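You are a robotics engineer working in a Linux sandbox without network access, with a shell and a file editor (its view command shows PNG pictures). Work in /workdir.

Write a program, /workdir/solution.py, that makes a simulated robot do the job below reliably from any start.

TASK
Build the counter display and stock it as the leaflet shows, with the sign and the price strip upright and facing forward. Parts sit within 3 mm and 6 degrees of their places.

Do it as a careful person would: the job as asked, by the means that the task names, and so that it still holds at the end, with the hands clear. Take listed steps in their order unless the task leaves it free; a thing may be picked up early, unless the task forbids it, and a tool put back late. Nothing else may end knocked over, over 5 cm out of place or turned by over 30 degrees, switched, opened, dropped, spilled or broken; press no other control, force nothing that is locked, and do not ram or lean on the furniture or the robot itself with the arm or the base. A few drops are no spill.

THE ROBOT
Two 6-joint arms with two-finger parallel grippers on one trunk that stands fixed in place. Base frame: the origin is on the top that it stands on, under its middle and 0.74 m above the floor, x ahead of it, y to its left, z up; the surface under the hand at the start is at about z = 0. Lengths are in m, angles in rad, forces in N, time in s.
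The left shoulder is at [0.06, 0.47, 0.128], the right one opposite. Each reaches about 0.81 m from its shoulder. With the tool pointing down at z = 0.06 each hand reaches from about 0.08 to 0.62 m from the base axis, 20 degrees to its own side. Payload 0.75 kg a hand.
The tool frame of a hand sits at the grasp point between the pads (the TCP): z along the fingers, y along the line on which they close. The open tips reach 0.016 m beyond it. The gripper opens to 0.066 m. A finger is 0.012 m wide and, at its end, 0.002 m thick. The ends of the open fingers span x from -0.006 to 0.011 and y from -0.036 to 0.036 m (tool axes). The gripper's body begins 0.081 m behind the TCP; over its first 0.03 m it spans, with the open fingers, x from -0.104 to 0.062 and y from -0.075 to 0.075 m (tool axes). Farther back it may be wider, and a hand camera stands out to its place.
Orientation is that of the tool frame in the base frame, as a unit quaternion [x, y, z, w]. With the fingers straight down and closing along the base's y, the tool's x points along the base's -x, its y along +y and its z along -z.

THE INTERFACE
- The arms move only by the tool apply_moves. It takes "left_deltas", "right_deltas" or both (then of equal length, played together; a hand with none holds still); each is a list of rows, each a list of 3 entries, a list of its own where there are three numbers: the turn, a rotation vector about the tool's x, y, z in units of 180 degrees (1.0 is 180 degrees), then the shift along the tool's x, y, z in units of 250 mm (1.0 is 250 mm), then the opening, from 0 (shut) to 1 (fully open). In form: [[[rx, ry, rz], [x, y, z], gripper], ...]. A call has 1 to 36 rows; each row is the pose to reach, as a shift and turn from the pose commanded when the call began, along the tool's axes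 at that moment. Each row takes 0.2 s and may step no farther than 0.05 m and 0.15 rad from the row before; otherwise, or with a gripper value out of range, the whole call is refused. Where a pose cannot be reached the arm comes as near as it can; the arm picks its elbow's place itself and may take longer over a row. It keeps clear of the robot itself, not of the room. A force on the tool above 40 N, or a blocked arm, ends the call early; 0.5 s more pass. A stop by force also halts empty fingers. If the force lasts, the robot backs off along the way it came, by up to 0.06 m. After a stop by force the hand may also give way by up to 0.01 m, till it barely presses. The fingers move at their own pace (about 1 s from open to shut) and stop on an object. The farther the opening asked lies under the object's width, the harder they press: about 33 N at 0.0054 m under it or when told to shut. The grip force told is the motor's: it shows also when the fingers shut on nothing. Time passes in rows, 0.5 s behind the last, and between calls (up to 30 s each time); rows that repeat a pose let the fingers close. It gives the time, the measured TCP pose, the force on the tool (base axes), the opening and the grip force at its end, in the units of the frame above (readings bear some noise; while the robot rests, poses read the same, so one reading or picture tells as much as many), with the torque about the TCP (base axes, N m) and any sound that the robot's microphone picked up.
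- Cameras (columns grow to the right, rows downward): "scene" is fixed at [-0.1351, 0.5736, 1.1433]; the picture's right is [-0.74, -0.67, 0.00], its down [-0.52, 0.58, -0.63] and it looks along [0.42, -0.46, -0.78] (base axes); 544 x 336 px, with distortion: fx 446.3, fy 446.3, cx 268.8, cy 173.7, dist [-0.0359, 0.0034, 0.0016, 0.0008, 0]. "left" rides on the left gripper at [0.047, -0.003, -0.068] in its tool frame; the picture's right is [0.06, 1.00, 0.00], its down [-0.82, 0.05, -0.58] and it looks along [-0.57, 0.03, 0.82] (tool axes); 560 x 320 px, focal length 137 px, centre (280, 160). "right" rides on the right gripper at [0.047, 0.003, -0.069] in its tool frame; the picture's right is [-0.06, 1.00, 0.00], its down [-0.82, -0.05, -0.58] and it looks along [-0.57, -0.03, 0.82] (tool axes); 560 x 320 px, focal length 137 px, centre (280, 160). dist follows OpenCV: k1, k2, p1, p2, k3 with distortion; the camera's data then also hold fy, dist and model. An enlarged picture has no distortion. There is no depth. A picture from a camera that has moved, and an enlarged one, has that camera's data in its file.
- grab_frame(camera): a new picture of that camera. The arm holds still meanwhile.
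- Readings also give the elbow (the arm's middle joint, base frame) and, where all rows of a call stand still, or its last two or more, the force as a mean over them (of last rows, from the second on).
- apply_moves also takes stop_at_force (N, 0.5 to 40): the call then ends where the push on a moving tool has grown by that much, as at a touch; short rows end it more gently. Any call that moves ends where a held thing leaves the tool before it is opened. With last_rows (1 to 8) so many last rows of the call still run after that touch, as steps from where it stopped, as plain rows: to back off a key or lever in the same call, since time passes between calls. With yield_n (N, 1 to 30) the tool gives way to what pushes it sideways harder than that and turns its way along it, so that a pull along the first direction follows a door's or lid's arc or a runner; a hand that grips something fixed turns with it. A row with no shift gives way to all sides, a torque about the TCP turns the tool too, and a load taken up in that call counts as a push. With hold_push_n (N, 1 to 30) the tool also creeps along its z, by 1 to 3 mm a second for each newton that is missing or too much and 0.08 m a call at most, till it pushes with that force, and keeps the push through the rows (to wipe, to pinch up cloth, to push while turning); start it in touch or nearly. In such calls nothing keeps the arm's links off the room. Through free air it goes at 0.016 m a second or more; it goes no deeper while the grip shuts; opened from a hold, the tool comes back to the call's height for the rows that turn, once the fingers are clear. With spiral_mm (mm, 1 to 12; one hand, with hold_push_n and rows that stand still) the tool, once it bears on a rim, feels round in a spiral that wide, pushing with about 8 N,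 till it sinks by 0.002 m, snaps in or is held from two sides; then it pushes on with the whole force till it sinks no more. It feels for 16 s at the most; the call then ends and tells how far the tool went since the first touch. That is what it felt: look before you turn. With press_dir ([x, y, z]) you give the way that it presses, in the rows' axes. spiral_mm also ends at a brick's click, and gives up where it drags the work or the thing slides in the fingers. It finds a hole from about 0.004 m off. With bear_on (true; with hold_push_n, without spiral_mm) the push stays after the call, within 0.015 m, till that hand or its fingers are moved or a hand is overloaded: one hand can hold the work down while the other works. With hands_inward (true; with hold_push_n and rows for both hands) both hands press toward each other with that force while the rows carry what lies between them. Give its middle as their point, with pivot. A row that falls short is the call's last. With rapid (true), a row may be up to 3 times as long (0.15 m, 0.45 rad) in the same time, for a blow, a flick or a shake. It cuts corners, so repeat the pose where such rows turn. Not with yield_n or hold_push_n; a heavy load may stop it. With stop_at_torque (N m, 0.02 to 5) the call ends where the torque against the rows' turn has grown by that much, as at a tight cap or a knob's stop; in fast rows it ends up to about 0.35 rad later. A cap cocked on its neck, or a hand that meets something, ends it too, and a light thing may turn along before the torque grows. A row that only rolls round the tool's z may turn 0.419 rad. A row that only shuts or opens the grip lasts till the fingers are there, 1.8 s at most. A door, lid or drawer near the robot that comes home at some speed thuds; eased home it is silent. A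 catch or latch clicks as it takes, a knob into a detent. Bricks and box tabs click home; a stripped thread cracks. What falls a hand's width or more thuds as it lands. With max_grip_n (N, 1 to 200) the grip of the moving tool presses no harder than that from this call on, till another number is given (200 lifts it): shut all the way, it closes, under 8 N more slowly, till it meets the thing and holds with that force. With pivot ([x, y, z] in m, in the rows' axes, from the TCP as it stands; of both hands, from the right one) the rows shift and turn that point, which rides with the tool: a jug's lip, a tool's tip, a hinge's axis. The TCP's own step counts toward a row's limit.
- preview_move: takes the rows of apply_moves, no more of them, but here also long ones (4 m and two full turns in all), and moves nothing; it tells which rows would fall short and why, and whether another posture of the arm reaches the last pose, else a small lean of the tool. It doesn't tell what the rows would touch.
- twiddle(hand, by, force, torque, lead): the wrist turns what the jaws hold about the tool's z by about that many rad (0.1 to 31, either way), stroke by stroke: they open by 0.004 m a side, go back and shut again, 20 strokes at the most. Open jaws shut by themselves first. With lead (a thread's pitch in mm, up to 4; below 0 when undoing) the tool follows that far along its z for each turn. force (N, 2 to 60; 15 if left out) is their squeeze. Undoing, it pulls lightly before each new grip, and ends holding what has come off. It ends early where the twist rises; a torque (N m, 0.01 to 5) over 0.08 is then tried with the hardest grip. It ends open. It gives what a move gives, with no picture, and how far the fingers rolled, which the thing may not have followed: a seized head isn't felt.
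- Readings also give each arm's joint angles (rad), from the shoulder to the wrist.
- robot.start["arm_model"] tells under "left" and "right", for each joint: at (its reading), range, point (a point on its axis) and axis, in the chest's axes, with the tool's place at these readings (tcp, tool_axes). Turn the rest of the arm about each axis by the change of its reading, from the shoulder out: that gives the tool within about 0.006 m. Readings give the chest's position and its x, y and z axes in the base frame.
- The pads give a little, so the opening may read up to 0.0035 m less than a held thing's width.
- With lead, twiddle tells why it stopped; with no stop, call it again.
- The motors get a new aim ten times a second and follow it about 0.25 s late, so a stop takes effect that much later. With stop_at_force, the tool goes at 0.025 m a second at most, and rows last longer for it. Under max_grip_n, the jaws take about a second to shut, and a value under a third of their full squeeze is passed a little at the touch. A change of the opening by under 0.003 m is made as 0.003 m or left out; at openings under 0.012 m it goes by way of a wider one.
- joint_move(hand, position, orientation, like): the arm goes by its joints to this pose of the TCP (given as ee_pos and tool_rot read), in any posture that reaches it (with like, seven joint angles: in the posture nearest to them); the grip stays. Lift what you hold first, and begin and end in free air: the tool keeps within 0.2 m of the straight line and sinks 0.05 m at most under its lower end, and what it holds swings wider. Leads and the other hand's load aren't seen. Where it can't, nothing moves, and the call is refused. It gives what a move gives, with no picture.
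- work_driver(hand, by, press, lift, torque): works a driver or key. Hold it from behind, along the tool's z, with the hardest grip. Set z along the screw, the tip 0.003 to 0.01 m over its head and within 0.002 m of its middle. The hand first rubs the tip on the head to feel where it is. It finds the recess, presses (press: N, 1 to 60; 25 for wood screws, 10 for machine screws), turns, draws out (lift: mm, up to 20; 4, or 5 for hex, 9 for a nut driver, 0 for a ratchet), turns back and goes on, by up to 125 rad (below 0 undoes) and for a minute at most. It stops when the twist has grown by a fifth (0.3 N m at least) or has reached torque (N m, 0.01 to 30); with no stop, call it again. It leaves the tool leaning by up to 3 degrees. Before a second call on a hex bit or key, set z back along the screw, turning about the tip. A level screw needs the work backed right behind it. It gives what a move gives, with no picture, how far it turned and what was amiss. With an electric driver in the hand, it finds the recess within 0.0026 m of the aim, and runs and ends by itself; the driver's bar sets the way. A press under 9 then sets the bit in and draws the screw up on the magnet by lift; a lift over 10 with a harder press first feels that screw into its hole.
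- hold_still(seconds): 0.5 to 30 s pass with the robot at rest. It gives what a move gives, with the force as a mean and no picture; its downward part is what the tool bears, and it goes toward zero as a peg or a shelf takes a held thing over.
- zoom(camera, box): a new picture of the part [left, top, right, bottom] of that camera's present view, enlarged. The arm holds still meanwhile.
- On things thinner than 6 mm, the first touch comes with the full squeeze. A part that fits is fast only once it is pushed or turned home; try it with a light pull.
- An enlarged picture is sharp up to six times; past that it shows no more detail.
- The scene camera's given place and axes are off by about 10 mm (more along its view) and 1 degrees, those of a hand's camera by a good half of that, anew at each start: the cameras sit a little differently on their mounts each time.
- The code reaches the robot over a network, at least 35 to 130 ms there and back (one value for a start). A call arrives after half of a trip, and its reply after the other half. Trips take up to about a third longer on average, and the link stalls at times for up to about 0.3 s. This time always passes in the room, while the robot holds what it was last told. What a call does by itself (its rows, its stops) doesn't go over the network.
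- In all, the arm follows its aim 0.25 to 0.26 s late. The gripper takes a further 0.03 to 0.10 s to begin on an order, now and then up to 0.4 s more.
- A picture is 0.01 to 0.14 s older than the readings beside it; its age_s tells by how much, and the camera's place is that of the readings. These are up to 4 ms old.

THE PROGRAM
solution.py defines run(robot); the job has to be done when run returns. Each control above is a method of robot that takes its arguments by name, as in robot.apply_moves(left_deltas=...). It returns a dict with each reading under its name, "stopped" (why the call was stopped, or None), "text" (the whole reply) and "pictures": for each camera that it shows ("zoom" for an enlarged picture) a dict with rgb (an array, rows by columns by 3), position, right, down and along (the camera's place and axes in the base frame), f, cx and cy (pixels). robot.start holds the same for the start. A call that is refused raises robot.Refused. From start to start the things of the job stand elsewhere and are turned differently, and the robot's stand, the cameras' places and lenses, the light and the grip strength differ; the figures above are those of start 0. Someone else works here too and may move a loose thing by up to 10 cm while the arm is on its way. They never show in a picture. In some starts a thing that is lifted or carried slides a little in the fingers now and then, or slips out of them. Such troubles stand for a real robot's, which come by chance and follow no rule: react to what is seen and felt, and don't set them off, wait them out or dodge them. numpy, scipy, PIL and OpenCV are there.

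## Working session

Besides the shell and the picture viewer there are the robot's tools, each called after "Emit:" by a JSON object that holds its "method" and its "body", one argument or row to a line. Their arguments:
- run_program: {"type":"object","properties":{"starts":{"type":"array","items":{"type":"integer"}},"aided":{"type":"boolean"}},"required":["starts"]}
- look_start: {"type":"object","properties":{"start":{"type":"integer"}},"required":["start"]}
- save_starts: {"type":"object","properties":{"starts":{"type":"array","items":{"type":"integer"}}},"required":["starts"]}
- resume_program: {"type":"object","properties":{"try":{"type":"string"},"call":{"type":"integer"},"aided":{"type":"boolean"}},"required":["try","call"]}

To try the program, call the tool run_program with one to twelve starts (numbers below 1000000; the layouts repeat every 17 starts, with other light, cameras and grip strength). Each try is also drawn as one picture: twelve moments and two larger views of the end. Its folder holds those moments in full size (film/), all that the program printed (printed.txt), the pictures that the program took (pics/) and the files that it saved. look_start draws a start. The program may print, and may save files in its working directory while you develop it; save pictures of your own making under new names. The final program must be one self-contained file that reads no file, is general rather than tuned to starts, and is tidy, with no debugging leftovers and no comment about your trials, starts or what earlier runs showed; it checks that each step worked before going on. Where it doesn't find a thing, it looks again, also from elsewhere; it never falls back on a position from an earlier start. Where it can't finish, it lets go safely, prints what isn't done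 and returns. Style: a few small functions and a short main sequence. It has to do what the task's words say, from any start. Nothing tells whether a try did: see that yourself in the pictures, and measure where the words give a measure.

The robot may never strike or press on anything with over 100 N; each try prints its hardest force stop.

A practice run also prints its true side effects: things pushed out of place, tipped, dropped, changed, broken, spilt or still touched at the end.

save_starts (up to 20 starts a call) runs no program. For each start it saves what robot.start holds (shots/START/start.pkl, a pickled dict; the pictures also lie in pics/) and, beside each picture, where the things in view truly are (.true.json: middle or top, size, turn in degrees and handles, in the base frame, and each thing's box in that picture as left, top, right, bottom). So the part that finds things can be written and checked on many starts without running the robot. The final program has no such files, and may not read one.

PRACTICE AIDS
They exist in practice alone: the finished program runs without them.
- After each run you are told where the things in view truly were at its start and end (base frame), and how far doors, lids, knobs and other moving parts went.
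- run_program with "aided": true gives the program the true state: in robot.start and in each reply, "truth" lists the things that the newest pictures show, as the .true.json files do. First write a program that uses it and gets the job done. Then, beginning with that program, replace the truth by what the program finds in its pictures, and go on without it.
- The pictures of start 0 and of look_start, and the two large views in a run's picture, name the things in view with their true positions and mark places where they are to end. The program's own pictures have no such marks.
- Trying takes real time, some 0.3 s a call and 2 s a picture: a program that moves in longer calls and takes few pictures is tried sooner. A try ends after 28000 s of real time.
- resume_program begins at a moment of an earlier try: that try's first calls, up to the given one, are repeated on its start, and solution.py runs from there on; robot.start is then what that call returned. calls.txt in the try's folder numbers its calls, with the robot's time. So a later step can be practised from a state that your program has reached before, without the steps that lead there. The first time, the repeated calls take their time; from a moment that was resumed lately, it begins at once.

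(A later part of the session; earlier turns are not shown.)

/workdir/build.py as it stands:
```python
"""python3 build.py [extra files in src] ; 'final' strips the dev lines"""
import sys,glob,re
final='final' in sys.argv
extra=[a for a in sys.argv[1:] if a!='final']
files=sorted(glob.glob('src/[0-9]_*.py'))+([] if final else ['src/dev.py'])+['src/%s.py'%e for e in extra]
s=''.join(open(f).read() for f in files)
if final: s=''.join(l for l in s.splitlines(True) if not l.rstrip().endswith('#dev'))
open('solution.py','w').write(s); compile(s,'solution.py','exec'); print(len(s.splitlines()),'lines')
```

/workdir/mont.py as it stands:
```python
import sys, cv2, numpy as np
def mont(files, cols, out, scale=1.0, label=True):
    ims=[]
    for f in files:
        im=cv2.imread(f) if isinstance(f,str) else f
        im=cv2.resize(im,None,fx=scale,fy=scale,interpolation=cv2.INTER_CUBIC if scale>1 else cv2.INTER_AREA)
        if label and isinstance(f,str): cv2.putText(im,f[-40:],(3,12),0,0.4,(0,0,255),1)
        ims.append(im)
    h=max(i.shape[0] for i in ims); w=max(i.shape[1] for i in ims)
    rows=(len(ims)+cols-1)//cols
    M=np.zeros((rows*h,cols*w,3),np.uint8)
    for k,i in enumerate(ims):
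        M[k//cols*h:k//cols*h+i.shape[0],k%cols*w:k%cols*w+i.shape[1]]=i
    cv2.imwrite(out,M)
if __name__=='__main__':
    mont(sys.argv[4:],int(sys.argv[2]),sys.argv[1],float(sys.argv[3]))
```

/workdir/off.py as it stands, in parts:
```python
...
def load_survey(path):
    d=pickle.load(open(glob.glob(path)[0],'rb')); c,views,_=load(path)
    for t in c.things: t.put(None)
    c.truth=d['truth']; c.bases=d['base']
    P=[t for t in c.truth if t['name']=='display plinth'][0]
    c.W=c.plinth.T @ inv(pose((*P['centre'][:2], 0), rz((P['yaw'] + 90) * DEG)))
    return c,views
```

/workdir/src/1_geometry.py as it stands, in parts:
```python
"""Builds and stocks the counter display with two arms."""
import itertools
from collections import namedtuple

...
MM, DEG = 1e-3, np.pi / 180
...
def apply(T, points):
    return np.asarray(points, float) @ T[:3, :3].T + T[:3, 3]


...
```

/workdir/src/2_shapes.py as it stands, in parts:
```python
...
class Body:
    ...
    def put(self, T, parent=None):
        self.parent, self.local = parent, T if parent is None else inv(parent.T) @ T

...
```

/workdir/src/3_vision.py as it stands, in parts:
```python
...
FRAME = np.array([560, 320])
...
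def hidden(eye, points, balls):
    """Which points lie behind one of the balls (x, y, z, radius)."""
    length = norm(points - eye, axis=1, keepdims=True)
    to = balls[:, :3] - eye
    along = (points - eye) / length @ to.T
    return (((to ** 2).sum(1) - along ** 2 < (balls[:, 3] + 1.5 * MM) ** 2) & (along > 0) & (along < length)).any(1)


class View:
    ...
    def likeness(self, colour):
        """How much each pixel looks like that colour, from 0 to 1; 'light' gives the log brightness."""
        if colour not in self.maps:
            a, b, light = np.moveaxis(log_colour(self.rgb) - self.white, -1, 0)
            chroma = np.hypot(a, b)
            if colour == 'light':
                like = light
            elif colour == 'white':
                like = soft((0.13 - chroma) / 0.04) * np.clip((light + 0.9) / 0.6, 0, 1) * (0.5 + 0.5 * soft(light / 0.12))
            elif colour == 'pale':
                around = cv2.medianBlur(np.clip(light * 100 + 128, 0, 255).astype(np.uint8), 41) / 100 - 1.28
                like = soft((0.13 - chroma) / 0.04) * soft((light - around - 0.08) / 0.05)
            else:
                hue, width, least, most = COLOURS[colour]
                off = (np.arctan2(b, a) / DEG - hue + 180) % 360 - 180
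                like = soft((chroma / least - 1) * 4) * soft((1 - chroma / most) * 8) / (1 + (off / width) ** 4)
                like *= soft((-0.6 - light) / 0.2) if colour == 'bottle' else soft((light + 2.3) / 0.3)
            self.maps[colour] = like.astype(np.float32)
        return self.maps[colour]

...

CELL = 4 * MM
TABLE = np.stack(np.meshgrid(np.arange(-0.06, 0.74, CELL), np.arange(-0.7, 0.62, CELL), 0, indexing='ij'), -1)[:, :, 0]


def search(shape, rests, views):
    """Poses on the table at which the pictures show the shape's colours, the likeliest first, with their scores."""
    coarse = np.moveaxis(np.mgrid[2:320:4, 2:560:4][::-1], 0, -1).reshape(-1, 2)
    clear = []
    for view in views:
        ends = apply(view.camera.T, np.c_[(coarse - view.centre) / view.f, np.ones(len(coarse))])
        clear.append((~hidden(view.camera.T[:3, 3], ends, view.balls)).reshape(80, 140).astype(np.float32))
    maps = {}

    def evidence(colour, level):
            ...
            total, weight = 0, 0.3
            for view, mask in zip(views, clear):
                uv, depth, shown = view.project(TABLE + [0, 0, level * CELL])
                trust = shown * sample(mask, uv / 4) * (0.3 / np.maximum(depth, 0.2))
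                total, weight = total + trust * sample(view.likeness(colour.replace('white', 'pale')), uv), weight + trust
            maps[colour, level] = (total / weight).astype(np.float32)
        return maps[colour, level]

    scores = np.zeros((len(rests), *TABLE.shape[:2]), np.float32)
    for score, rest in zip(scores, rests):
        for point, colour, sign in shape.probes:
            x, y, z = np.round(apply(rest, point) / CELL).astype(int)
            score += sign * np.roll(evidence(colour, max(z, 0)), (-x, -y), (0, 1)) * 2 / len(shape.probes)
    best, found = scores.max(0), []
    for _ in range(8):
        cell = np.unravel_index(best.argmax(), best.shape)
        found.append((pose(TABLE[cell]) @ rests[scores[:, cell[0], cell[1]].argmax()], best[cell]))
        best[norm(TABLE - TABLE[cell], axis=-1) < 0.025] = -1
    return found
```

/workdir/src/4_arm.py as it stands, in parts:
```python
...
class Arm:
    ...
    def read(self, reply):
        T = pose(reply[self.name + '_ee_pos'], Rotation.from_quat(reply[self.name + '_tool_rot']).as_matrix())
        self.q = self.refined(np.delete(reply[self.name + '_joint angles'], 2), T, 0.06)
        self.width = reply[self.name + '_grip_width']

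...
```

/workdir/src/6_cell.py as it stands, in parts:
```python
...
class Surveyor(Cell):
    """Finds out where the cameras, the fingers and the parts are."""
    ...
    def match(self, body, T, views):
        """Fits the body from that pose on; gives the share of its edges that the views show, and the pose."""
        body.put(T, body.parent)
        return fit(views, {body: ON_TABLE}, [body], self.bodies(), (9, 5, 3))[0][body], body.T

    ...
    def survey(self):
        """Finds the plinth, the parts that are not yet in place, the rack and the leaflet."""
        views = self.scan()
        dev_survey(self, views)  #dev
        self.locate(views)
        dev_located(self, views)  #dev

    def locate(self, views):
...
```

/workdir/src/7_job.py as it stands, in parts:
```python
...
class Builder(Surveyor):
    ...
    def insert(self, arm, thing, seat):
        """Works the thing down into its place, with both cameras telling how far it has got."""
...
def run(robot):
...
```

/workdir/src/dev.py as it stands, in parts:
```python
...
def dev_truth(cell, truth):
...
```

```bash
cd /workdir && cat src/7_job.py src/dev.py; cat fake.py off.py; cat tmp/s6.py
```

```text
# ---------------------------------------------------------------- handling the parts

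CLEAR, HOVER, GAPE = 0.05, 8 * MM, 16 * MM
SLIDE = spread(np.array([6, 0.3, 6]), np.array([0.5, 10, 0.5]))


def station(arm, T, rise, opening, obstacles):
    """What it costs to bring the tool straight down to a pose; infinite where that can't be done."""
    postures = []
    for height in np.linspace(rise, 0, 4):
        postures.append(arm.joints(raised(T, height)))
        if not allowed(postures[-1]) or np.abs(postures[-1] - postures[0]).max() > 1:
            return np.inf
    gap = min(obstacles.gap(arm.balls(q, opening)) for q in postures)
    return np.inf if gap < -1.5 * MM else max(map(strain, postures)) + 2 * max(0, 1 - gap / 0.008) ** 2


def best_turn(arm, thing, T, grasp, opening, obstacles):
    """The cost of the grasp with the thing at that pose, and which of the thing's alike turns is best for it."""
    rise = max(CLEAR, thing.depth + 0.025)
    costs = [station(arm, T @ turn @ grasp, rise, opening, obstacles) for turn in thing.alike]
    return min(costs), thing.alike[np.argmin(costs)]


def heights(thing, seat):
    """How far each point of the thing's foot is above where it belongs."""
    foot = thing.shape.points[thing.shape.points[:, 2] < 0.1 * MM]
    return (apply(thing.T, foot) - apply(seat, foot))[:, 2]


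def sits(thing, seat):
    """Whether the thing is within the tolerances of that pose."""
    shift = norm(apply(thing.T, thing.shape.centre) - apply(seat, thing.shape.centre))
    return shift < 2.7 * MM and min(norm(untwist(inv(seat @ turn) @ thing.T)[3:5 if thing.round else 6])
                                    for turn in thing.alike) < 5 * DEG


class Builder(Surveyor):
    """Takes the parts to their seats."""

    def seat_of(self, thing):
        """Where the thing's seat now is, going by what bears it."""
        shifts = [np.zeros(3)] * (not thing.supports)
        for support in thing.supports:
            points, rim = support.shape.points, thing.seat[:3, 3] + [0, 0, thing.depth]
            touch = np.clip(apply(inv(support.seat), rim), points.min(0), points.max(0))
            shifts.append(apply(support.T, touch) - apply(self.plinth.T @ support.seat, touch))
        return pose(np.mean(shifts, 0) * [1, 1, 0]) @ self.plinth.T @ thing.seat

    def plan(self, thing, start, end):
        """The cheapest way to move the thing between two poses with one grasp: its cost, the arm, the grasp, and
        the turn of the thing to which the grasp applies."""
        plans, itself = [(np.inf,)], Obstacles([Body(raised(np.eye(4), 1), thing.shape)])
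        for arm in self.arms:
            obstacles = self.obstacles(arm, alone=True, without=thing)
            for grasp in thing.grasps:
                if itself.gap(hand_balls(raised(grasp.T, 1), 0)[-len(GRIPPER):]) > -3 * MM:
                    leave, _ = best_turn(arm, thing, raised(end, thing.drop), grasp.T, grasp.width + 4 * MM, obstacles)
                    if leave < np.inf:
                        take, turn = best_turn(arm, thing, start, grasp.T, grasp.width + GAPE, obstacles)
                        plans.append((grasp.cost + take + leave, arm, grasp, turn))
        return min(plans, key=lambda plan: plan[0])

    def stopovers(self, thing):
        """Places where the thing can stand for a while: a side's free slot, or clear spots of the table."""
        if thing.shape is SIDE:
            yield from (self.seat_of(side) for side in self.things[:2] if side is not thing and side.parent is None)
        elif len(thing.alike) > 1:
            obstacles = self.obstacles(self.arms[0], alone=True, without=thing)
            for _ in range(400):
                T = self.plinth.T @ pose((*RANDOM.uniform((-0.25, -0.3), (0.2, 0.15)), 0)) @ RANDOM.choice(thing.rests[0])
                if obstacles.gaps(apply(T, thing.shape.points[::5])).min() > 0.03:
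                    yield T

    def next_leg(self, thing):
        """The plan for the thing's next move, and where that ends if not at its seat."""
        direct = self.plan(thing, thing.T, self.seat_of(thing))
        legs = [(direct[0], direct, None)]
        for count, T in enumerate(itertools.islice(self.stopovers(thing), 40)):
            if min(leg[0] for leg in legs) < 3.5 + 0.2 * count:
                break
            first = self.plan(thing, thing.T, T)
            if first[0] < np.inf:
                legs.append((1 + first[0] + self.plan(thing, T, self.seat_of(thing))[0], first, T))
        cost, plan, stop = min(legs, key=lambda leg: leg[0])
        if cost == np.inf:
            raise Trouble(f'neither arm can take the {thing.name} to its place')
        print('==', thing.name, plan[1].name, round(cost, 2), 'direct', round(direct[0], 2), 'tilt', round(np.degrees(np.arcsin(-plan[2].T[2, 0]))), (apply(plan[2].T, PINCH) / MM).round(), None if stop is None else stop[:3, 3].round(3))  #dev
        return *plan[1:], stop

    def pick(self, arm, thing, grasp):
        """Comes down on the thing in steps, looking before each, and lifts it."""
        self.park(self.other(arm))
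        self.travel(arm, raised(thing.T @ grasp.T, CLEAR))
        arm.jaws(grasp.width + GAPE)
        for height, reaches in ((0.022, (10, 6, 3, 1.5, 1)), (0, (3, 1.5, 1))):
            before, view = thing.T, self.look(arm, thing.points(5))
            share, _ = fit([view], {thing: ON_TABLE}, [thing], self.bodies(), reaches)
            print('pick look', round(share[thing], 2), dev_gap(before, thing.T))  #dev
            dev_show(self, [view], [thing], 'pick')  #dev
            if share[thing] < 0.35:
                thing.put(before, thing.parent)
                raise Trouble(f'the {thing.name} is not where it was')
            arm.go(raised(thing.T @ grasp.T, height), 0.012)
        arm.settle(thing.T @ grasp.T)
        arm.jaws(0)
        print('grip', arm.width, dev_gap(thing.T @ grasp.T, arm.T))  #dev
        if abs(arm.width + 1.2 * MM - grasp.width) > 2 * MM:
            raise Trouble(f'the fingers did not close on the {thing.name}')
        off = untwist(inv(thing.T @ grasp.T) @ arm.T) * [1, 0, 1, 0, 1, 0]
        thing.home, thing.grip = thing.T, grasp.width
        thing.put(arm.T @ inv(grasp.T @ twist(off)), arm)
        arm.go(raised(arm.T, thing.depth + 0.025), 0.01)
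        self.fit_held(thing, [self.look(arm, thing.points(5))])

    def watch(self, holder, thing):
        """Brings the free arm's camera to where it sees the held thing's foot broadside, and from another side than
        the holder's camera."""
        arm, foot, choices = self.other(holder), thing.T[:3, 3], []
        low = RANDOM.permutation(thing.points()[thing.shape.points[:, 2] < 0.03])[:40]
        length = np.linalg.svd(low - low.mean(0))[2][0] * (not thing.round)
        own = foot - (holder.T @ holder.eye)[:3, 3]
        for T, view in self.viewpoints(arm, [foot], (0.18, 0.33), (25, 80), 1500):
            way = foot - view.camera.T[:3, 3]
            angles = norm(np.cross(way, own)) / norm(way) / norm(own) * (1 - 0.9 * (way @ length / norm(way)) ** 2)
            shown = [view.shows(points, self.bodies()).mean() for points in (low, self.plinth.points(20))]
            choices.append((shown[0] * shown[1] ** 0.5 * angles / norm(way) ** 0.3, T))
        self.visit(arm, choices)

    def fit_held(self, thing, views, around={}):
        """Finds how the thing sits in the fingers, along with the bodies and cameras around it; tries further turns
        between the fingers if the first fit is poor."""
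        arm = thing.parent
        pinch = Body(arm.T @ pose(PINCH))
        thing.put(thing.T, pinch)
        start, sought, results = (pinch.local, thing.local), [body for body in around if body.shape], []
        before = {b: b.local for b in sought}  #dev
        for turn in (0, 7, -7, 15, -15, 25, -25):
            pinch.local, thing.local = start[0] @ pose(turn=ry(turn * DEG)), start[1]
            share, _ = fit(views, around | {pinch: SLIDE, thing: LOOSE}, [thing, *sought], self.bodies(),
                           (9, 6, 4, 2.5, 1.5, 1))
            results.append((share, thing.T))
            print('  held', turn, dev_gap(start[0] @ start[1], thing.T), *[f"{getattr(b, 'name', 'plinth')} {share[b]:.2f} {dev_gap(before[b], b.local) if b is self.plinth else ''}" for b in share])  #dev
            around, sought = {}, []
            if share[thing] > 0.6:
                break
        share, T = max(results, key=lambda result: result[0][thing])
        thing.put(T, arm)
        dev_show(self, views, list(results[0][0]))  #dev
        if share[thing] < 0.25 or results[0][0].get(self.plinth, 1) < 0.25:
            raise Trouble(f'the {thing.name} or the plinth is not where it should be')

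    def inspect(self, thing, arms):
        """Pictures of the thing and the display, and the cameras and bodies whose poses they are to settle."""
        views, foot = [], thing.points()[thing.shape.points[:, 2] < 0.04]
        for arm in arms:
            views.append(self.look(arm, np.vstack([self.plinth.points(5), thing.points(5)])))
            if thing.shape.radius < 0.1:
                views.append(self.look(arm, np.vstack([foot, foot - [0, 0, HOVER + 5 * MM]]), views[-1].camera))
        built = {t: LOOSE for t in self.things if t.done and not t.round}
        return views, {view.camera: CAMERA for view in views} | {self.plinth: ON_TABLE / 4} | built

    def peck(self, arm, thing, seat, rim, wide):
        """Tries the opening lightly, a little to one side or the other, till the thing sinks in."""
        for _ in range(3):
            aside = pose(np.r_[RANDOM.normal(0, wide, 2), 0]) @ seat
            arm.go(raised(aside, rim + 3 * MM) @ inv(thing.local), 0.005)
            above = dev_gap(raised(seat, rim), thing.T)  #dev
            arm.go(raised(aside, rim - 4 * MM) @ inv(thing.local), 0.003, free=False)
            print('peck', above, dev_gap(raised(seat, rim), thing.T))  #dev
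            if heights(thing, seat).mean() < rim - 2 * MM:
                return True
        return False

    def insert(self, arm, thing, seat):
        """Works the thing down into its place, with both cameras telling how far it has got."""
        pushed = False
        for attempt in range(10):
            self.fit_held(thing, *self.inspect(thing, self.arms))
            height = heights(thing, seat()).max()
            print('heights', (heights(thing, seat()).min() / MM).round(1), (height / MM).round(1), dev_gap(seat(), thing.T))  #dev
            if height < thing.drop + 2 * MM:
                return
            rim = min(height, thing.depth) if pushed else thing.depth
            pushed = height < rim - 2 * MM or self.peck(arm, thing, seat(), rim, min(attempt, 4) * 0.12 * MM)
            if pushed:
                arm.go(raised(seat(), thing.drop - 1 * MM) @ inv(thing.local), 0.004, free=False)
        raise Trouble(f'the {thing.name} does not go in')

    def place(self, thing, spot):
        """Sets the held thing down at the pose that `spot` gives, lets go, and sees where it has come to rest."""
        arm = thing.parent
        cost, turn = best_turn(arm, thing, raised(spot(), thing.drop), inv(thing.local), thing.grip,
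                               self.obstacles(arm, alone=True))
        if cost == np.inf:
            raise Trouble(f'the {thing.name} can not be set down as it is held')
        front = pose(self.plinth.T[:3, 0] * -thing.ahead)
        self.park(self.other(arm))
        self.travel(arm, front @ front @ raised(spot() @ turn, thing.depth + 0.025) @ inv(thing.local))
        self.fit_held(thing, [self.look(arm, thing.points(5))])
        arm.go(front @ raised(spot() @ turn, thing.depth + HOVER) @ inv(thing.local), 0.008)
        self.watch(arm, thing)
        self.insert(arm, thing, lambda: spot() @ turn)
        arm.jaws(thing.grip + 5 * MM)
        thing.put(spot(), self.plinth)
        arm.rise(CLEAR)
        arm.jaws(OPEN)
        views, around = self.inspect(thing, self.arms)
        share, _ = fit(views, around | {thing: 2 * LOOSE}, [thing, *[body for body in around if body.shape]],
                       self.bodies(), (8, 5, 3, 1.5, 1))
        print('left', round(share[thing], 2), dev_gap(spot(), thing.T))  #dev
        dev_show(self, views, list(share))  #dev
        if share[thing] < 0.3:
            raise Trouble(f'the {thing.name} did not stay where it was put')

    def install(self, thing):
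        """Brings the thing to its seat, by way of another place where one grasp will not do."""
        for _ in range(4):
            if not thing.found:
                raise Trouble(f'the {thing.name} has not been found')
            if thing.parent in self.arms:
                stop = None if thing.troubles % 2 else thing.home
            else:
                arm, grasp, turn, stop = self.next_leg(thing)
                thing.put(thing.T @ turn, thing.parent)
                self.pick(arm, thing, grasp)
            self.place(thing, lambda: self.seat_of(thing) if stop is None else stop)
            thing.done = sits(thing, self.seat_of(thing))
            if thing.done:
                return
        raise Trouble(f'the {thing.name} does not come to sit right')

    def back_off(self):
        """After trouble: notes what has left the fingers, and raises the hands clear."""
        reply = self.robot.hold_still(seconds=1)
        for arm in self.arms:
            arm.read(reply)
            for thing in self.held_by(arm):
                if arm.width < (thing.grip - 1.2 * MM) / 2:
                    thing.put(None)
                    thing.found = False
            if not self.held_by(arm):
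                arm.jaws(arm.width + 8 * MM)
            if arm.T[2, 3] < 0.23:
                arm.rise(0.06)
            if not self.held_by(arm):
                arm.jaws(OPEN)

    def to_do(self):
        """The parts that are still to be tried, one in a hand first."""
        things = [t for t in self.things if not t.done and t.troubles < 5 and all(s.done for s in t.supports)]
        return sorted(things, key=lambda thing: thing.parent not in self.arms)

    def build(self):
        while self.to_do():
            thing = self.to_do()[0]
            try:
                self.install(thing)
            except Trouble:
                thing.troubles += 1
                raise

    def finish(self):
        """Puts back what a hand still holds, and takes the hands away."""
        for arm in self.arms:
            for thing in self.held_by(arm):
                attempt(self.place, thing, lambda: thing.home)
        for arm in self.arms:
            attempt(self.park, arm)


def attempt(step, *arguments):
    """Runs a step; tells whether it worked, and prints why if not."""
    try:
        step(*arguments)
        return True
    except Trouble as trouble:
        print('Trouble:', trouble)
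        return False


def run(robot):
    job = Builder(robot)
    if any(attempt(job.get_ready) for _ in range(3)):
        for _ in range(20):
            if attempt(job.survey) and attempt(job.build):
                break
            attempt(job.back_off)
            dev_trouble(job)  #dev
        job.finish()
    for thing in job.things:
        if not thing.done:
            print(f'Not done: the {thing.name} is not in its place.')


import pickle, builtins, time, traceback
np.set_printoptions(precision=3, suppress=True, linewidth=200)
DEV = dict(shots=0, t0=time.time(), log=None)
def print(*a, **k):
    if DEV['log']: builtins.print('%4d' % (time.time() - DEV['t0']), *a, **k, file=DEV['log'], flush=True)
    if not DEV['log'] or str(a[0]).startswith(('Not', 'Trouble', 'CRASH')): builtins.print(*a, **k)
def dev_gap(A, B):
    x = untwist(inv(A) @ B)
    return '[%.1f %.1f %.1f | %.1f %.1f %.1f]' % (*(x[:3] / MM), *(x[3:] / DEG))
def dev_draw(cell, view, sought, reach=1):
    im = cv2.resize(np.ascontiguousarray(view.rgb[..., ::-1]), None, fx=2, fy=2, interpolation=cv2.INTER_CUBIC)
    for body in sought:
        index, uv, *_ = view.outline(body, cell.bodies())
        for u in uv: cv2.circle(im, (int(2 * u[0]), int(2 * u[1])), 2, (0, 0, 255), -1)
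        points, pixels, normal, count = view.edges(body, cell.bodies(), reach * MM)
        for u in pixels: cv2.circle(im, (int(2 * u[0]), int(2 * u[1])), 1, (0, 255, 0) , -1)
    return im
def dev_views(views):
    return [dict(png=cv2.imencode('.png', v.rgb)[1], f=v.f, c=v.centre, T=v.camera.T, cam=id(v.camera), white=v.white, balls=v.balls) for v in views]
def dev_show(cell, views, sought, tag='fit', **more):
    every = (cell.plinth, *cell.things)
    pickle.dump(dict(views=dev_views(views), poses=[b.T if b.local is not None else None for b in every], sought=[every.index(b) for b in sought],
                     done=[t.done for t in cell.things], fixtures={k: b.T for k, b in cell.fixtures.items()}, **more), open('%03d%s.pkl' % (DEV['shots'], tag), 'wb'))
    print('      #%03d%s' % (DEV['shots'], tag)); DEV['shots'] += 1
def dev_survey(cell, views):
    dev_show(cell, views, [], 'survey', truth=cell.robot.start.get('truth'), base=[a.base.T for a in cell.arms], errors=[a.errors for a in cell.arms])
def dev_located(cell, views):
    for t in cell.things:
        if not t.done: print('  at', t.name, (apply(inv(cell.plinth.T) @ t.T, t.shape.centre).round(3), 'up %.2f' % t.T[2, 2]) if t.found else 'NOT FOUND')
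    print('  leaflet', (inv(cell.plinth.T) @ cell.fixtures['leaflet'].T)[:2, 3].round(3))
def dev_trouble(cell):
    r = cell.robot.grab_frame(camera='scene')
    for t in r.get('truth', ()): print('   truth', t['name'], t['centre'], t['yaw'], t['tilt'], t['foot_top_z'])
def dev_truth(cell, truth):
    names = {'right side': 'stepped side', 'left side': 'stepped side', 'white board': 'white step board', 'green board': 'green step board', 'price strip': 'yellow price strip', 'sign': 'blue header sign', 'spray': 'sealed spray'}
    pool = sorted(truth, key=lambda t: t['centre'][0] if t['name'] == 'stepped side' else 0.3 * t['centre'][0] - t['centre'][1])
    P = [t for t in pool if t['name'] == 'display plinth'][0]
    W = cell.plinth.T @ inv(pose((*P['centre'][:2], 0), rz((P['yaw'] + 90) * DEG)))
    out = {}
    for thing in cell.things:
        name = names.get(thing.name, thing.name.replace(' jar', ' balm jar'))
        t = next((t for t in pool if t['name'] == name), None)
        if t is None: continue
        pool.remove(t)
        T = pose((*t['centre'][:2], round(t['foot_top_z'][0], 3) if t['foot_top_z'][0] < 0.002 else 0.004), rz((t['yaw'] + 90) * DEG))
        if 'side' in name: T = T @ pose((0.004, 0, 0))
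        out[thing] = W @ T
    return out
dev_run = run
def run(robot):
    DEV['log'] = open('log.txt', 'w')
    try: dev_run(robot)
    except Exception: print('CRASH', traceback.format_exc()[-900:])
    finally: pickle.dump(DEV.get('moves'), open('dev.pkl', 'wb'))
"""offline kinematic dry run: python3 fake.py start..."""
import sys,json,time,pickle
exec(open('solution.py').read())
class Fake:
    class Refused(Exception): pass
    def __init__(s,n):
        s.start=pickle.load(open(f'shots/{n}/start.pkl','rb')); s.calls=0; s.rows=0
        tr={}
        for c in ('scene','left','right'):
            for t in json.load(open(f'shots/{n}/pics/000_{c}.true.json'))['things']: tr[t['name'],tuple(t['centre'])]=t
        s.start['truth']=list(tr.values()); s.A={h:Arm(s,h) for h in ('left','right')}; s.w={h:0.066 for h in s.A}; s.cmd={h:a.q.copy() for h,a in s.A.items()}
    def reply(s):
        r=dict(s.start); r['text']=''
        for h,a in s.A.items():
            q=s.cmd[h]; T=a.forward(q); r[h+'_ee_pos']=T[:3,3]; r[h+'_tool_rot']=Rotation.from_matrix(T[:3,:3]).as_quat(); r[h+'_joint angles']=np.insert(q,2,0); r[h+'_grip_width']=s.w[h]
        return r
    def apply_moves(s,**k):
        s.calls+=1
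        for h,a in s.A.items():
            if h+'_deltas' in k:
                T=a.forward(s.cmd[h]); last=np.eye(4); s.rows+=len(k[h+'_deltas'])
                for r,x,g in k[h+'_deltas']:
                    D=twist(np.r_[np.array(x)*.25,np.array(r)*np.pi]); d=untwist(inv(last)@D); last=D
                    assert norm(d[:3])<0.05 and norm(d[3:])<0.15,d
                s.cmd[h]=a.joints(T@D); s.w[h]=g*0.066 if g>0 else s.held
        return s.reply()
    def joint_move(s,hand,like,**k): s.cmd[hand]=np.delete(like,2); return s.reply()
    def grab_frame(s,camera):
        a=s.A[camera]; T=a.forward(s.cmd[camera])@a.mount
        return {'pictures':{camera:dict(s.start['pictures'][camera],position=T[:3,3],right=T[:3,0],down=T[:3,1],along=T[:3,2])}}
    def zoom(s,camera,box): return {'pictures':{'zoom':s.grab_frame(camera)['pictures'][camera]}}
def fit(views,free,sought,bodies,reaches=()): return {b:1.0 for b in sought},np.eye(6*len(free))*1e-8
def dev_show(*a,**k): pass
def sight(self,arm):
    P=[t for t in self.robot.start['truth'] if t['name']=='display plinth'][0]; self.plinth.put(pose((*P['centre'][:2],0))); arm.lag*=0; arm.sightings.append((arm.q,0,0))
Cell.sight_plinth=sight
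_pick=Builder.pick
def pick(self,arm,thing,*a): self.robot.held=thing.thickness-0.0012; return _pick(self,arm,thing,*a)
Builder.pick=pick
_print=print
def print(*a,**k):
    if str(a[0]).startswith(('==','visit','no truth','Not','!')): _print(*a,**k)
for n in sys.argv[1:]:
    f=Fake(int(n)); t=time.time(); _print('START',n)
    try: run(f)
    except Trouble as e: _print('TROUBLE',e)
    _print('calls',f.calls,'rows',f.rows,'cpu %.0f'%(time.time()-t))
"""offline helpers: exec(open('off.py').read())"""
import glob,json,time
from mont import mont
exec(open('solution.py').read())
class Stub:
    def __init__(s): s.plinth=Body(None,PLINTH); s.things=parts_of_display()
    bodies=Cell.bodies
def load(path):
    d=pickle.load(open(glob.glob(path)[0],'rb')); c=Stub(); all_=[c.plinth,*c.things]
    for b,T in zip(all_,d['poses']): b.put(T)
    cams={}; views=[]
    for v in d['views']:
        views.append(View(dict(rgb=cv2.imdecode(v['png'],1),f=v['f'],cx=v['c'][0],cy=v['c'][1]),cams.setdefault(v['cam'],Body(v['T'])),v['white'],v['balls']))
    return c,views,[all_[k] for k in d['sought']]
def rectify(v,F,ur,vr,res,grid=0.005):
    us=np.arange(ur[0],ur[1],res); vs=np.arange(vr[1],vr[0],-res)
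    X=apply(F,np.stack(np.broadcast_arrays(us[None,:],0,vs[:,None]),-1)); uv=(v.project(X)[0]-0.5).astype(np.float32)
    im=cv2.remap(v.rgb,uv[...,0],uv[...,1],cv2.INTER_CUBIC)[...,::-1].copy(); g=im.copy()
    for u in np.arange(np.ceil(ur[0]/grid)*grid,ur[1],grid):
        x=int(round((u-ur[0])/res)); cv2.line(g,(x,0),(x,len(vs)),(255,0,0),1); cv2.putText(im,'%d'%round(u*1000),(x+2,12),0,0.4,(0,0,255),1)
    for w in np.arange(np.ceil(vr[0]/grid)*grid,vr[1],grid):
        y=int(round((vr[1]-w)/res)); cv2.line(g,(0,y),(len(us),y),(255,0,0),1); cv2.putText(im,'%d'%round(w*1000),(2,y-2),0,0.4,(0,0,255),1)
    return cv2.addWeighted(im,0.75,g,0.25,0)
def load_survey(path):
    d=pickle.load(open(glob.glob(path)[0],'rb')); c,views,_=load(path)
    for t in c.things: t.put(None)
    c.truth=d['truth']; c.bases=d['base']
    P=[t for t in c.truth if t['name']=='display plinth'][0]
    c.W=c.plinth.T @ inv(pose((*P['centre'][:2], 0), rz((P['yaw'] + 90) * DEG)))
    return c,views
exec(open('off.py').read())
def dif(T,X,thing):
    d=untwist(inv(X)@T); a=d[5]/DEG
    a=0 if getattr(thing,'round',0) else (a+90)%180-90 if 'board' in thing.name else a
    return '%.0f,%.0f,%.0f'%(*((T-X)[:2,3]/MM),a)
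_p=builtins.print
def print(*a,**k):
    if a[0]=='   seek': _p(a[1][:7],a[2],end='; ')
for n in (0,2,3,5,7,8,9,11):
    c0,views=load_survey('runs/015_start%d/survey.pkl'%n); t0=time.time()
    c=Surveyor.__new__(Surveyor); c.plinth,c.things,c.arms,c.fixtures=c0.plinth,c0.things,[],{}
    tr=dev_truth(c,c0.truth); _p('START',n)
    c.locate(views); _p()
    _p(*[dif(t.T,tr[t],t) if t.found else t.name+' NOTFOUND' for t in tr],sep=' | ')
    L=[t for t in c0.truth if t['name']=='display leaflet'][0]
    _p(dev_gap(c0.W@pose((*L['centre'][:2],0),rz((L['yaw']+90)*DEG))@pose((-0.0965,0,0)),c.fixtures['leaflet'].T),'%.0fs'%(time.time()-t0))
```

```bash
cd /workdir; python3 - <<'EOF'
import cProfile,pstats
exec(open('off.py').read())
def print(*a,**k): pass
c0,views=load_survey('runs/015_start0/survey.pkl')
c=Surveyor.__new__(Surveyor); c.plinth,c.things,c.arms,c.fixtures=c0.plinth,c0.things,[],{}
cProfile.run('c.locate(views)','/tmp/p')
pstats.Stats('/tmp/p').sort_stats('cumtime').print_stats(18)
EOF
```

```text
Sat Dec 26 20:13:43 2026    /tmp/p

         6055566 function calls in 28.237 seconds

   Ordered by: cumulative time
   List reduced from 173 to 18 due to restriction <18>

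   ncalls  tottime  percall  cumtime  percall filename:lineno(function)
        1    0.000    0.000   28.237   28.237 {built-in method builtins.exec}
        1    0.000    0.000   28.237   28.237 <string>:1(<module>)
        1    0.000    0.000   28.237   28.237 <string>:881(locate)
       14    0.002    0.000   25.273    1.805 <string>:858(seek)
       23    2.038    0.089   21.029    0.914 <string>:339(search)
    77840    1.649    0.000   15.242    0.000 <string>:348(evidence)
    12724    3.571    0.000   10.207    0.001 <string>:251(project)
   109193    7.682    0.000    7.682    0.000 {method 'reduce' of 'numpy.ufunc' objects}
       38    0.234    0.006    7.154    0.188 <string>:304(fit)
     1410    0.128    0.000    6.292    0.004 <string>:280(edges)
     1410    0.149    0.000    5.484    0.004 <string>:263(outline)
       37    0.000    0.000    5.153    0.139 <string>:853(match)
    29678    0.013    0.000    5.066    0.000 {method 'all' of 'numpy.ndarray' objects}
     1410    1.449    0.001    4.697    0.003 <string>:197(cast)
    11652    0.187    0.000    2.672    0.000 <string>:192(sample)
    11652    2.265    0.000    2.265    0.000 {remap}
     1640    2.086    0.001    2.237    0.001 <string>:215(hidden)
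```

```bash
cd /workdir && python3 - <<'EOF'
import re
p='src/3_vision.py'; s=open(p).read()
a=s.index("def search(shape, rests, views):")
b=s.index("    scores = np.zeros((len(rests)")
s=s[:a]+'''def evidence(views, colour, height):
    """How much the views, taken together, show that colour at that height over each cell of the table."""
    total, weight = 0, 0.3
    grid = np.array([[0, CELL, TABLE[0, 0, 0]], [CELL, 0, TABLE[0, 0, 1]], [0, 0, height], [0, 0, 1]])
    rows, columns = np.ogrid[:TABLE.shape[0], :TABLE.shape[1]]
    for view in views:
        lens = np.c_[np.diag([view.f, view.f, 0])[:, :2], [*view.centre - 0.5, 1]]
        H = lens @ (inv(view.camera.T) @ grid)[:3]
        like, clear = (cv2.warpPerspective(view.likeness(name), H, TABLE.shape[1::-1], flags=BACKWARD)
                       for name in (colour.replace('white', 'pale'), 'clear'))
        depth = (H[2, 0] * columns + H[2, 1] * rows + H[2, 2]).astype(np.float32)
        trust = clear * (depth > 0.02) * (0.3 / np.maximum(depth, 0.2))
        total, weight = total + trust * like, weight + trust
    return total / weight


def search(shape, rests, views):
    """Poses on the table at which the pictures show the shape's colours, the likeliest first, with their scores."""
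    layer = functools.cache(lambda colour, level: evidence(views, colour, level * CELL))
'''+s[b:]
s=s.replace("np.roll(evidence(colour, max(z, 0)), (-x, -y), (0, 1)) * 2 / len(shape.probes)","np.roll(layer(colour, max(z, 0)), (-x, -y), (0, 1))")
s=s.replace("best, found = scores.max(0), []","best, found = scores.max(0) * 2 / len(shape.probes), []")
s=s.replace("CELL = 4 * MM\n","CELL, BACKWARD = 4 * MM, cv2.INTER_LINEAR | cv2.WARP_INVERSE_MAP\n")
s=s.replace('''            if colour == 'light':
                like = light
''','''            if colour == 'light':
                like = light
            elif colour == 'clear':
                pixels = np.moveaxis(np.mgrid[2:FRAME[1]:4, 2:FRAME[0]:4][::-1], 0, -1)
                ends = apply(self.camera.T, np.insert((pixels - self.centre) / self.f, 2, 1, -1))
                free = ~hidden(self.camera.T[:3, 3], ends.reshape(-1, 3), self.balls)
                like = cv2.resize(free.reshape(ends.shape[:2]) * 1.0, FRAME)
''')
s=s.replace('''"""How much each pixel looks like that colour, from 0 to 1; 'light' gives the log brightness."""''','''"""How much each pixel looks like that colour, from 0 to 1. 'light' gives the log brightness instead, and
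        'clear' whether the robot is out of the way."""''')
open(p,'w').write(s)
p='src/1_geometry.py'; s=open(p).read()
s=s.replace("import itertools\n","import functools\nimport itertools\n")
open(p,'w').write(s)
EOF
python3 build.py; cat > tmp/s7.py <<'EOF'
exec(open('off.py').read())
_p=builtins.print
for n in (0,2,3,5,7,8,9,11):
    c0,views=load_survey('runs/015_start%d/survey.pkl'%n); t0=time.time()
    c=Surveyor.__new__(Surveyor); c.plinth,c.things,c.arms,c.fixtures=c0.plinth,c0.things,[],{}
    tr=dev_truth(c,c0.truth); _p('START',n)
    seen=set()
    for t in c.things:
        if t.shape in seen: continue
        seen.add(t.shape)
        X=[apply(tr[u],u.shape.centre) for u in tr if u.shape is t.shape]
        out=[]
        for g,group in enumerate(t.rests):
            o=[]
            for T,score in search(t.shape,group,views)[:len(X)+1 if g==0 else 2]:
                sh,F=c.match(t,T,views); t.put(None)
                d=min(norm(apply(F,t.shape.centre)-x) for x in X)
                o.append('%s%.2f/%.2f'%('*' if d<0.004 else '~' if d<0.03 else '',score,sh))
            out.append(' '.join(o))
        _p('  %-11s'%t.name,' || '.join(out))
    _p('  %.0fs'%(time.time()-t0))
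EOF
python3 - < tmp/s7.py
```

```text
1262 lines
START 0
  right side  *0.33/0.67 *0.30/0.64 0.16/0.13 || 0.11/0.17 0.10/0.13 || 0.11/0.19 0.10/0.11
  white board *0.46/0.67 0.37/0.44
  green board *0.55/0.88 0.45/0.58
  price strip *0.26/0.36 0.25/0.20 || ~0.13/0.20 0.11/0.19
  sign        *0.27/0.49 ~0.15/0.21 || 0.16/0.14 0.15/0.11
  spray       *0.57/0.54 *0.48/0.51 *0.45/0.49 *0.41/0.50 0.24/0.06 || 0.31/0.08 0.30/0.47Traceback (most recent call last):
  File "<stdin>", line 17, in <module>
ValueError: min() iterable argument is empty
```

```bash
cd /workdir && sed -i 's/d=min(norm(apply(F,t.shape.centre)-x) for x in X)/d=min([norm(apply(F,t.shape.centre)-x) for x in X]+[1])/' tmp/s7.py && python3 - < tmp/s7.py
```

```text
START 0
  right side  *0.33/0.67 *0.30/0.64 0.16/0.13 || 0.11/0.17 0.10/0.13 || 0.11/0.19 0.10/0.11
  white board *0.46/0.67 0.37/0.44
  green board *0.55/0.88 0.45/0.58
  price strip *0.26/0.36 0.25/0.20 || ~0.13/0.20 0.11/0.19
  sign        *0.27/0.49 ~0.15/0.21 || 0.16/0.14 0.15/0.11
  spray       *0.57/0.54 *0.48/0.51 *0.45/0.49 *0.41/0.50 0.24/0.06 || 0.31/0.08 0.30/0.47
  red jar     0.42/0.54 || 0.38/0.25 0.20/0.14
  orange jar  *0.20/0.44 ~0.08/0.15 || *0.22/0.19 ~0.12/0.14
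  teal jar    *0.54/0.69 ~0.11/0.04 || *0.45/0.19 ~0.20/0.13
  purple jar  *0.55/0.83 ~0.09/0.10 || *0.44/0.27 ~0.27/0.14
  11s
START 2
  right side  *0.36/0.56 *0.30/0.64 ~0.19/0.22 || 0.04/0.05 0.04/0.04 || 0.05/0.07 0.05/0.02
  white board *0.43/0.45 ~0.40/0.16
  green board *0.43/0.83 ~0.37/0.33
  price strip *0.24/0.28 ~0.20/0.16 || ~0.11/0.22 0.09/0.26
  sign        *0.18/0.51 ~0.12/0.31 || 0.12/0.09 0.09/0.04
  spray       *0.50/0.39 *0.48/0.46 *0.44/0.31 *0.40/0.34 0.17/0.09 || ~0.19/0.09 0.17/0.08
  red jar     *0.42/0.65 0.15/0.09 || ~0.46/0.41 ~0.23/0.15
  orange jar  *0.25/0.57 0.06/0.11 || ~0.21/0.22 ~0.12/0.18
  teal jar    *0.51/0.73 0.09/0.12 || ~0.39/0.15 0.14/0.11
  purple jar  *0.54/0.87 ~0.16/0.18 || ~0.48/0.24 ~0.37/0.31
  12s
START 3
  right side  *0.39/0.65 *0.35/0.73 0.24/0.18 || 0.09/0.19 0.08/0.17 || 0.09/0.24 0.08/0.25
  white board *0.29/0.48 0.20/0.32
  green board *0.49/0.76 0.40/0.57
  price strip *0.39/0.43 ~0.30/0.37 || ~0.18/0.13 0.18/0.24
  sign        ~0.19/0.35 ~0.16/0.33 || 0.13/0.03 0.13/0.11
  spray       *0.52/0.41 *0.49/0.42 ~0.47/0.41 *0.42/0.41 0.14/0.13 || ~0.14/0.11 0.13/0.16
  red jar     *0.62/0.77 ~0.13/0.09 || *0.48/0.27 ~0.23/0.14
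  orange jar  *0.46/0.72 ~0.07/0.07 || *0.37/0.27 ~0.15/0.18
  teal jar    *0.46/0.65 ~0.09/0.12 || ~0.40/0.24 ~0.16/0.16
  purple jar  *0.56/0.63 ~0.11/0.20 || *0.44/0.23 ~0.21/0.22
  11s
START 5
  right side  *0.25/0.68 *0.24/0.68 0.18/0.05 || 0.06/0.04 0.06/0.04 || 0.07/0.10 0.06/0.07
  white board *0.34/0.63 0.29/0.47
  green board *0.55/0.92 0.50/0.34
  price strip *0.22/0.17 0.18/0.15 || ~0.13/0.02 0.12/0.01
  sign        *0.19/0.54 0.16/0.26 || 0.13/0.11 0.12/0.12
  spray       *0.52/0.49 *0.49/0.44 *0.47/0.44 *0.44/0.45 0.16/0.14 || 0.14/0.10 0.14/0.08
  red jar     *0.50/0.50 0.08/0.12 || ~0.38/0.39 ~0.15/0.27
  orange jar  *0.37/0.61 0.06/0.08 || ~0.28/0.14 ~0.16/0.08
  teal jar    *0.47/0.85 ~0.08/0.10 || ~0.43/0.24 ~0.17/0.13
  purple jar  *0.64/0.78 ~0.21/0.14 || ~0.49/0.12 0.22/0.17
  10s
START 7
  right side  *0.33/0.68 *0.29/0.67 ~0.14/0.23 || 0.11/0.07 0.08/0.01 || 0.08/0.08 0.08/0.01
  white board *0.40/0.65 0.30/0.39
  green board *0.38/0.70 0.34/0.28
  price strip *0.40/0.44 ~0.34/0.36 || 0.16/0.23 ~0.15/0.14
  sign        *0.31/0.51 ~0.17/0.25 || 0.15/0.16 0.14/0.17
  spray       *0.49/0.53 *0.48/0.43 *0.48/0.50 *0.46/0.38 0.13/0.07 || ~0.15/0.10 ~0.14/0.08
  red jar     *0.54/0.65 ~0.11/0.12 || *0.45/0.36 ~0.21/0.14
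  orange jar  *0.46/0.72 ~0.10/0.10 || ~0.35/0.41 ~0.18/0.16
  teal jar    *0.41/0.51 0.10/0.10 || *0.36/0.20 ~0.19/0.09
  purple jar  *0.57/0.78 0.14/0.09 || *0.48/0.21 ~0.26/0.12
  11s
START 8
  right side  *0.36/0.68 *0.31/0.74 ~0.19/0.24 || 0.07/0.10 0.07/0.07 || 0.07/0.09 0.06/0.07
  white board *0.28/0.55 0.21/0.14
  green board *0.50/0.76 0.41/0.51
  price strip *0.32/0.48 0.27/0.36 || ~0.13/0.01 ~0.12/0.19
  sign        *0.24/0.52 ~0.16/0.37 || 0.11/0.06 0.11/0.10
  spray       *0.54/0.50 *0.54/0.54 *0.51/0.50 *0.51/0.53 0.15/0.07 || 0.18/0.04 0.16/0.07
  red jar     *0.53/0.68 ~0.20/0.15 || ~0.50/0.30 ~0.32/0.23
  orange jar  *0.47/0.75 ~0.07/0.16 || ~0.36/0.29 ~0.32/0.31
  teal jar    *0.50/0.68 ~0.18/0.16 || ~0.46/0.42 ~0.25/0.14
  purple jar  *0.57/0.88 0.12/0.12 || ~0.48/0.41 ~0.23/0.12
  11s
START 9
  right side  *0.39/0.63 *0.31/0.60 0.22/0.24 || 0.10/0.09 0.09/0.02 || 0.09/0.04 0.08/0.05
  white board *0.34/0.58 0.29/0.37
  green board *0.42/0.77 0.33/0.39
  price strip *0.33/0.57 ~0.27/0.52 || 0.22/0.27 ~0.20/0.21
  sign        *0.21/0.33 ~0.17/0.27 || 0.16/0.14 0.15/0.16
  spray       *0.50/0.41 *0.50/0.45 *0.48/0.54 *0.48/0.30 0.14/0.08 || 0.18/0.06 0.17/0.16
  red jar     *0.50/0.65 ~0.12/0.12 || ~0.45/0.37 ~0.19/0.21
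  orange jar  *0.48/0.77 0.06/0.07 || *0.35/0.20 ~0.18/0.16
  teal jar    *0.53/0.74 ~0.11/0.12 || *0.44/0.47 ~0.21/0.18
  purple jar  *0.63/0.94 0.13/0.14 || *0.51/0.29 ~0.24/0.14
  11s
START 11
  right side  *0.33/0.60 *0.29/0.45 0.22/0.19 || 0.07/0.11 0.06/0.05 || 0.06/0.09 0.06/0.11
  white board *0.28/0.43 0.23/0.14
  green board *0.51/0.71 0.47/0.56
  price strip *0.35/0.59 0.26/0.47 || ~0.16/0.17 0.15/0.18
  sign        *0.18/0.36 0.17/0.14 || 0.12/0.07 0.12/0.08
  spray       *0.51/0.43 *0.48/0.53 *0.44/0.27 *0.43/0.38 ~0.15/0.14 || 0.19/0.07 0.16/0.11
  red jar     *0.56/0.55 ~0.12/0.05 || ~0.43/0.23 ~0.19/0.20
  orange jar  ~0.30/0.56 0.08/0.16 || ~0.32/0.24 ~0.16/0.24
  teal jar    *0.51/0.64 ~0.07/0.11 || ~0.36/0.32 ~0.17/0.16
  purple jar  *0.48/0.62 ~0.09/0.14 || ~0.38/0.42 ~0.20/0.12
  12s
```

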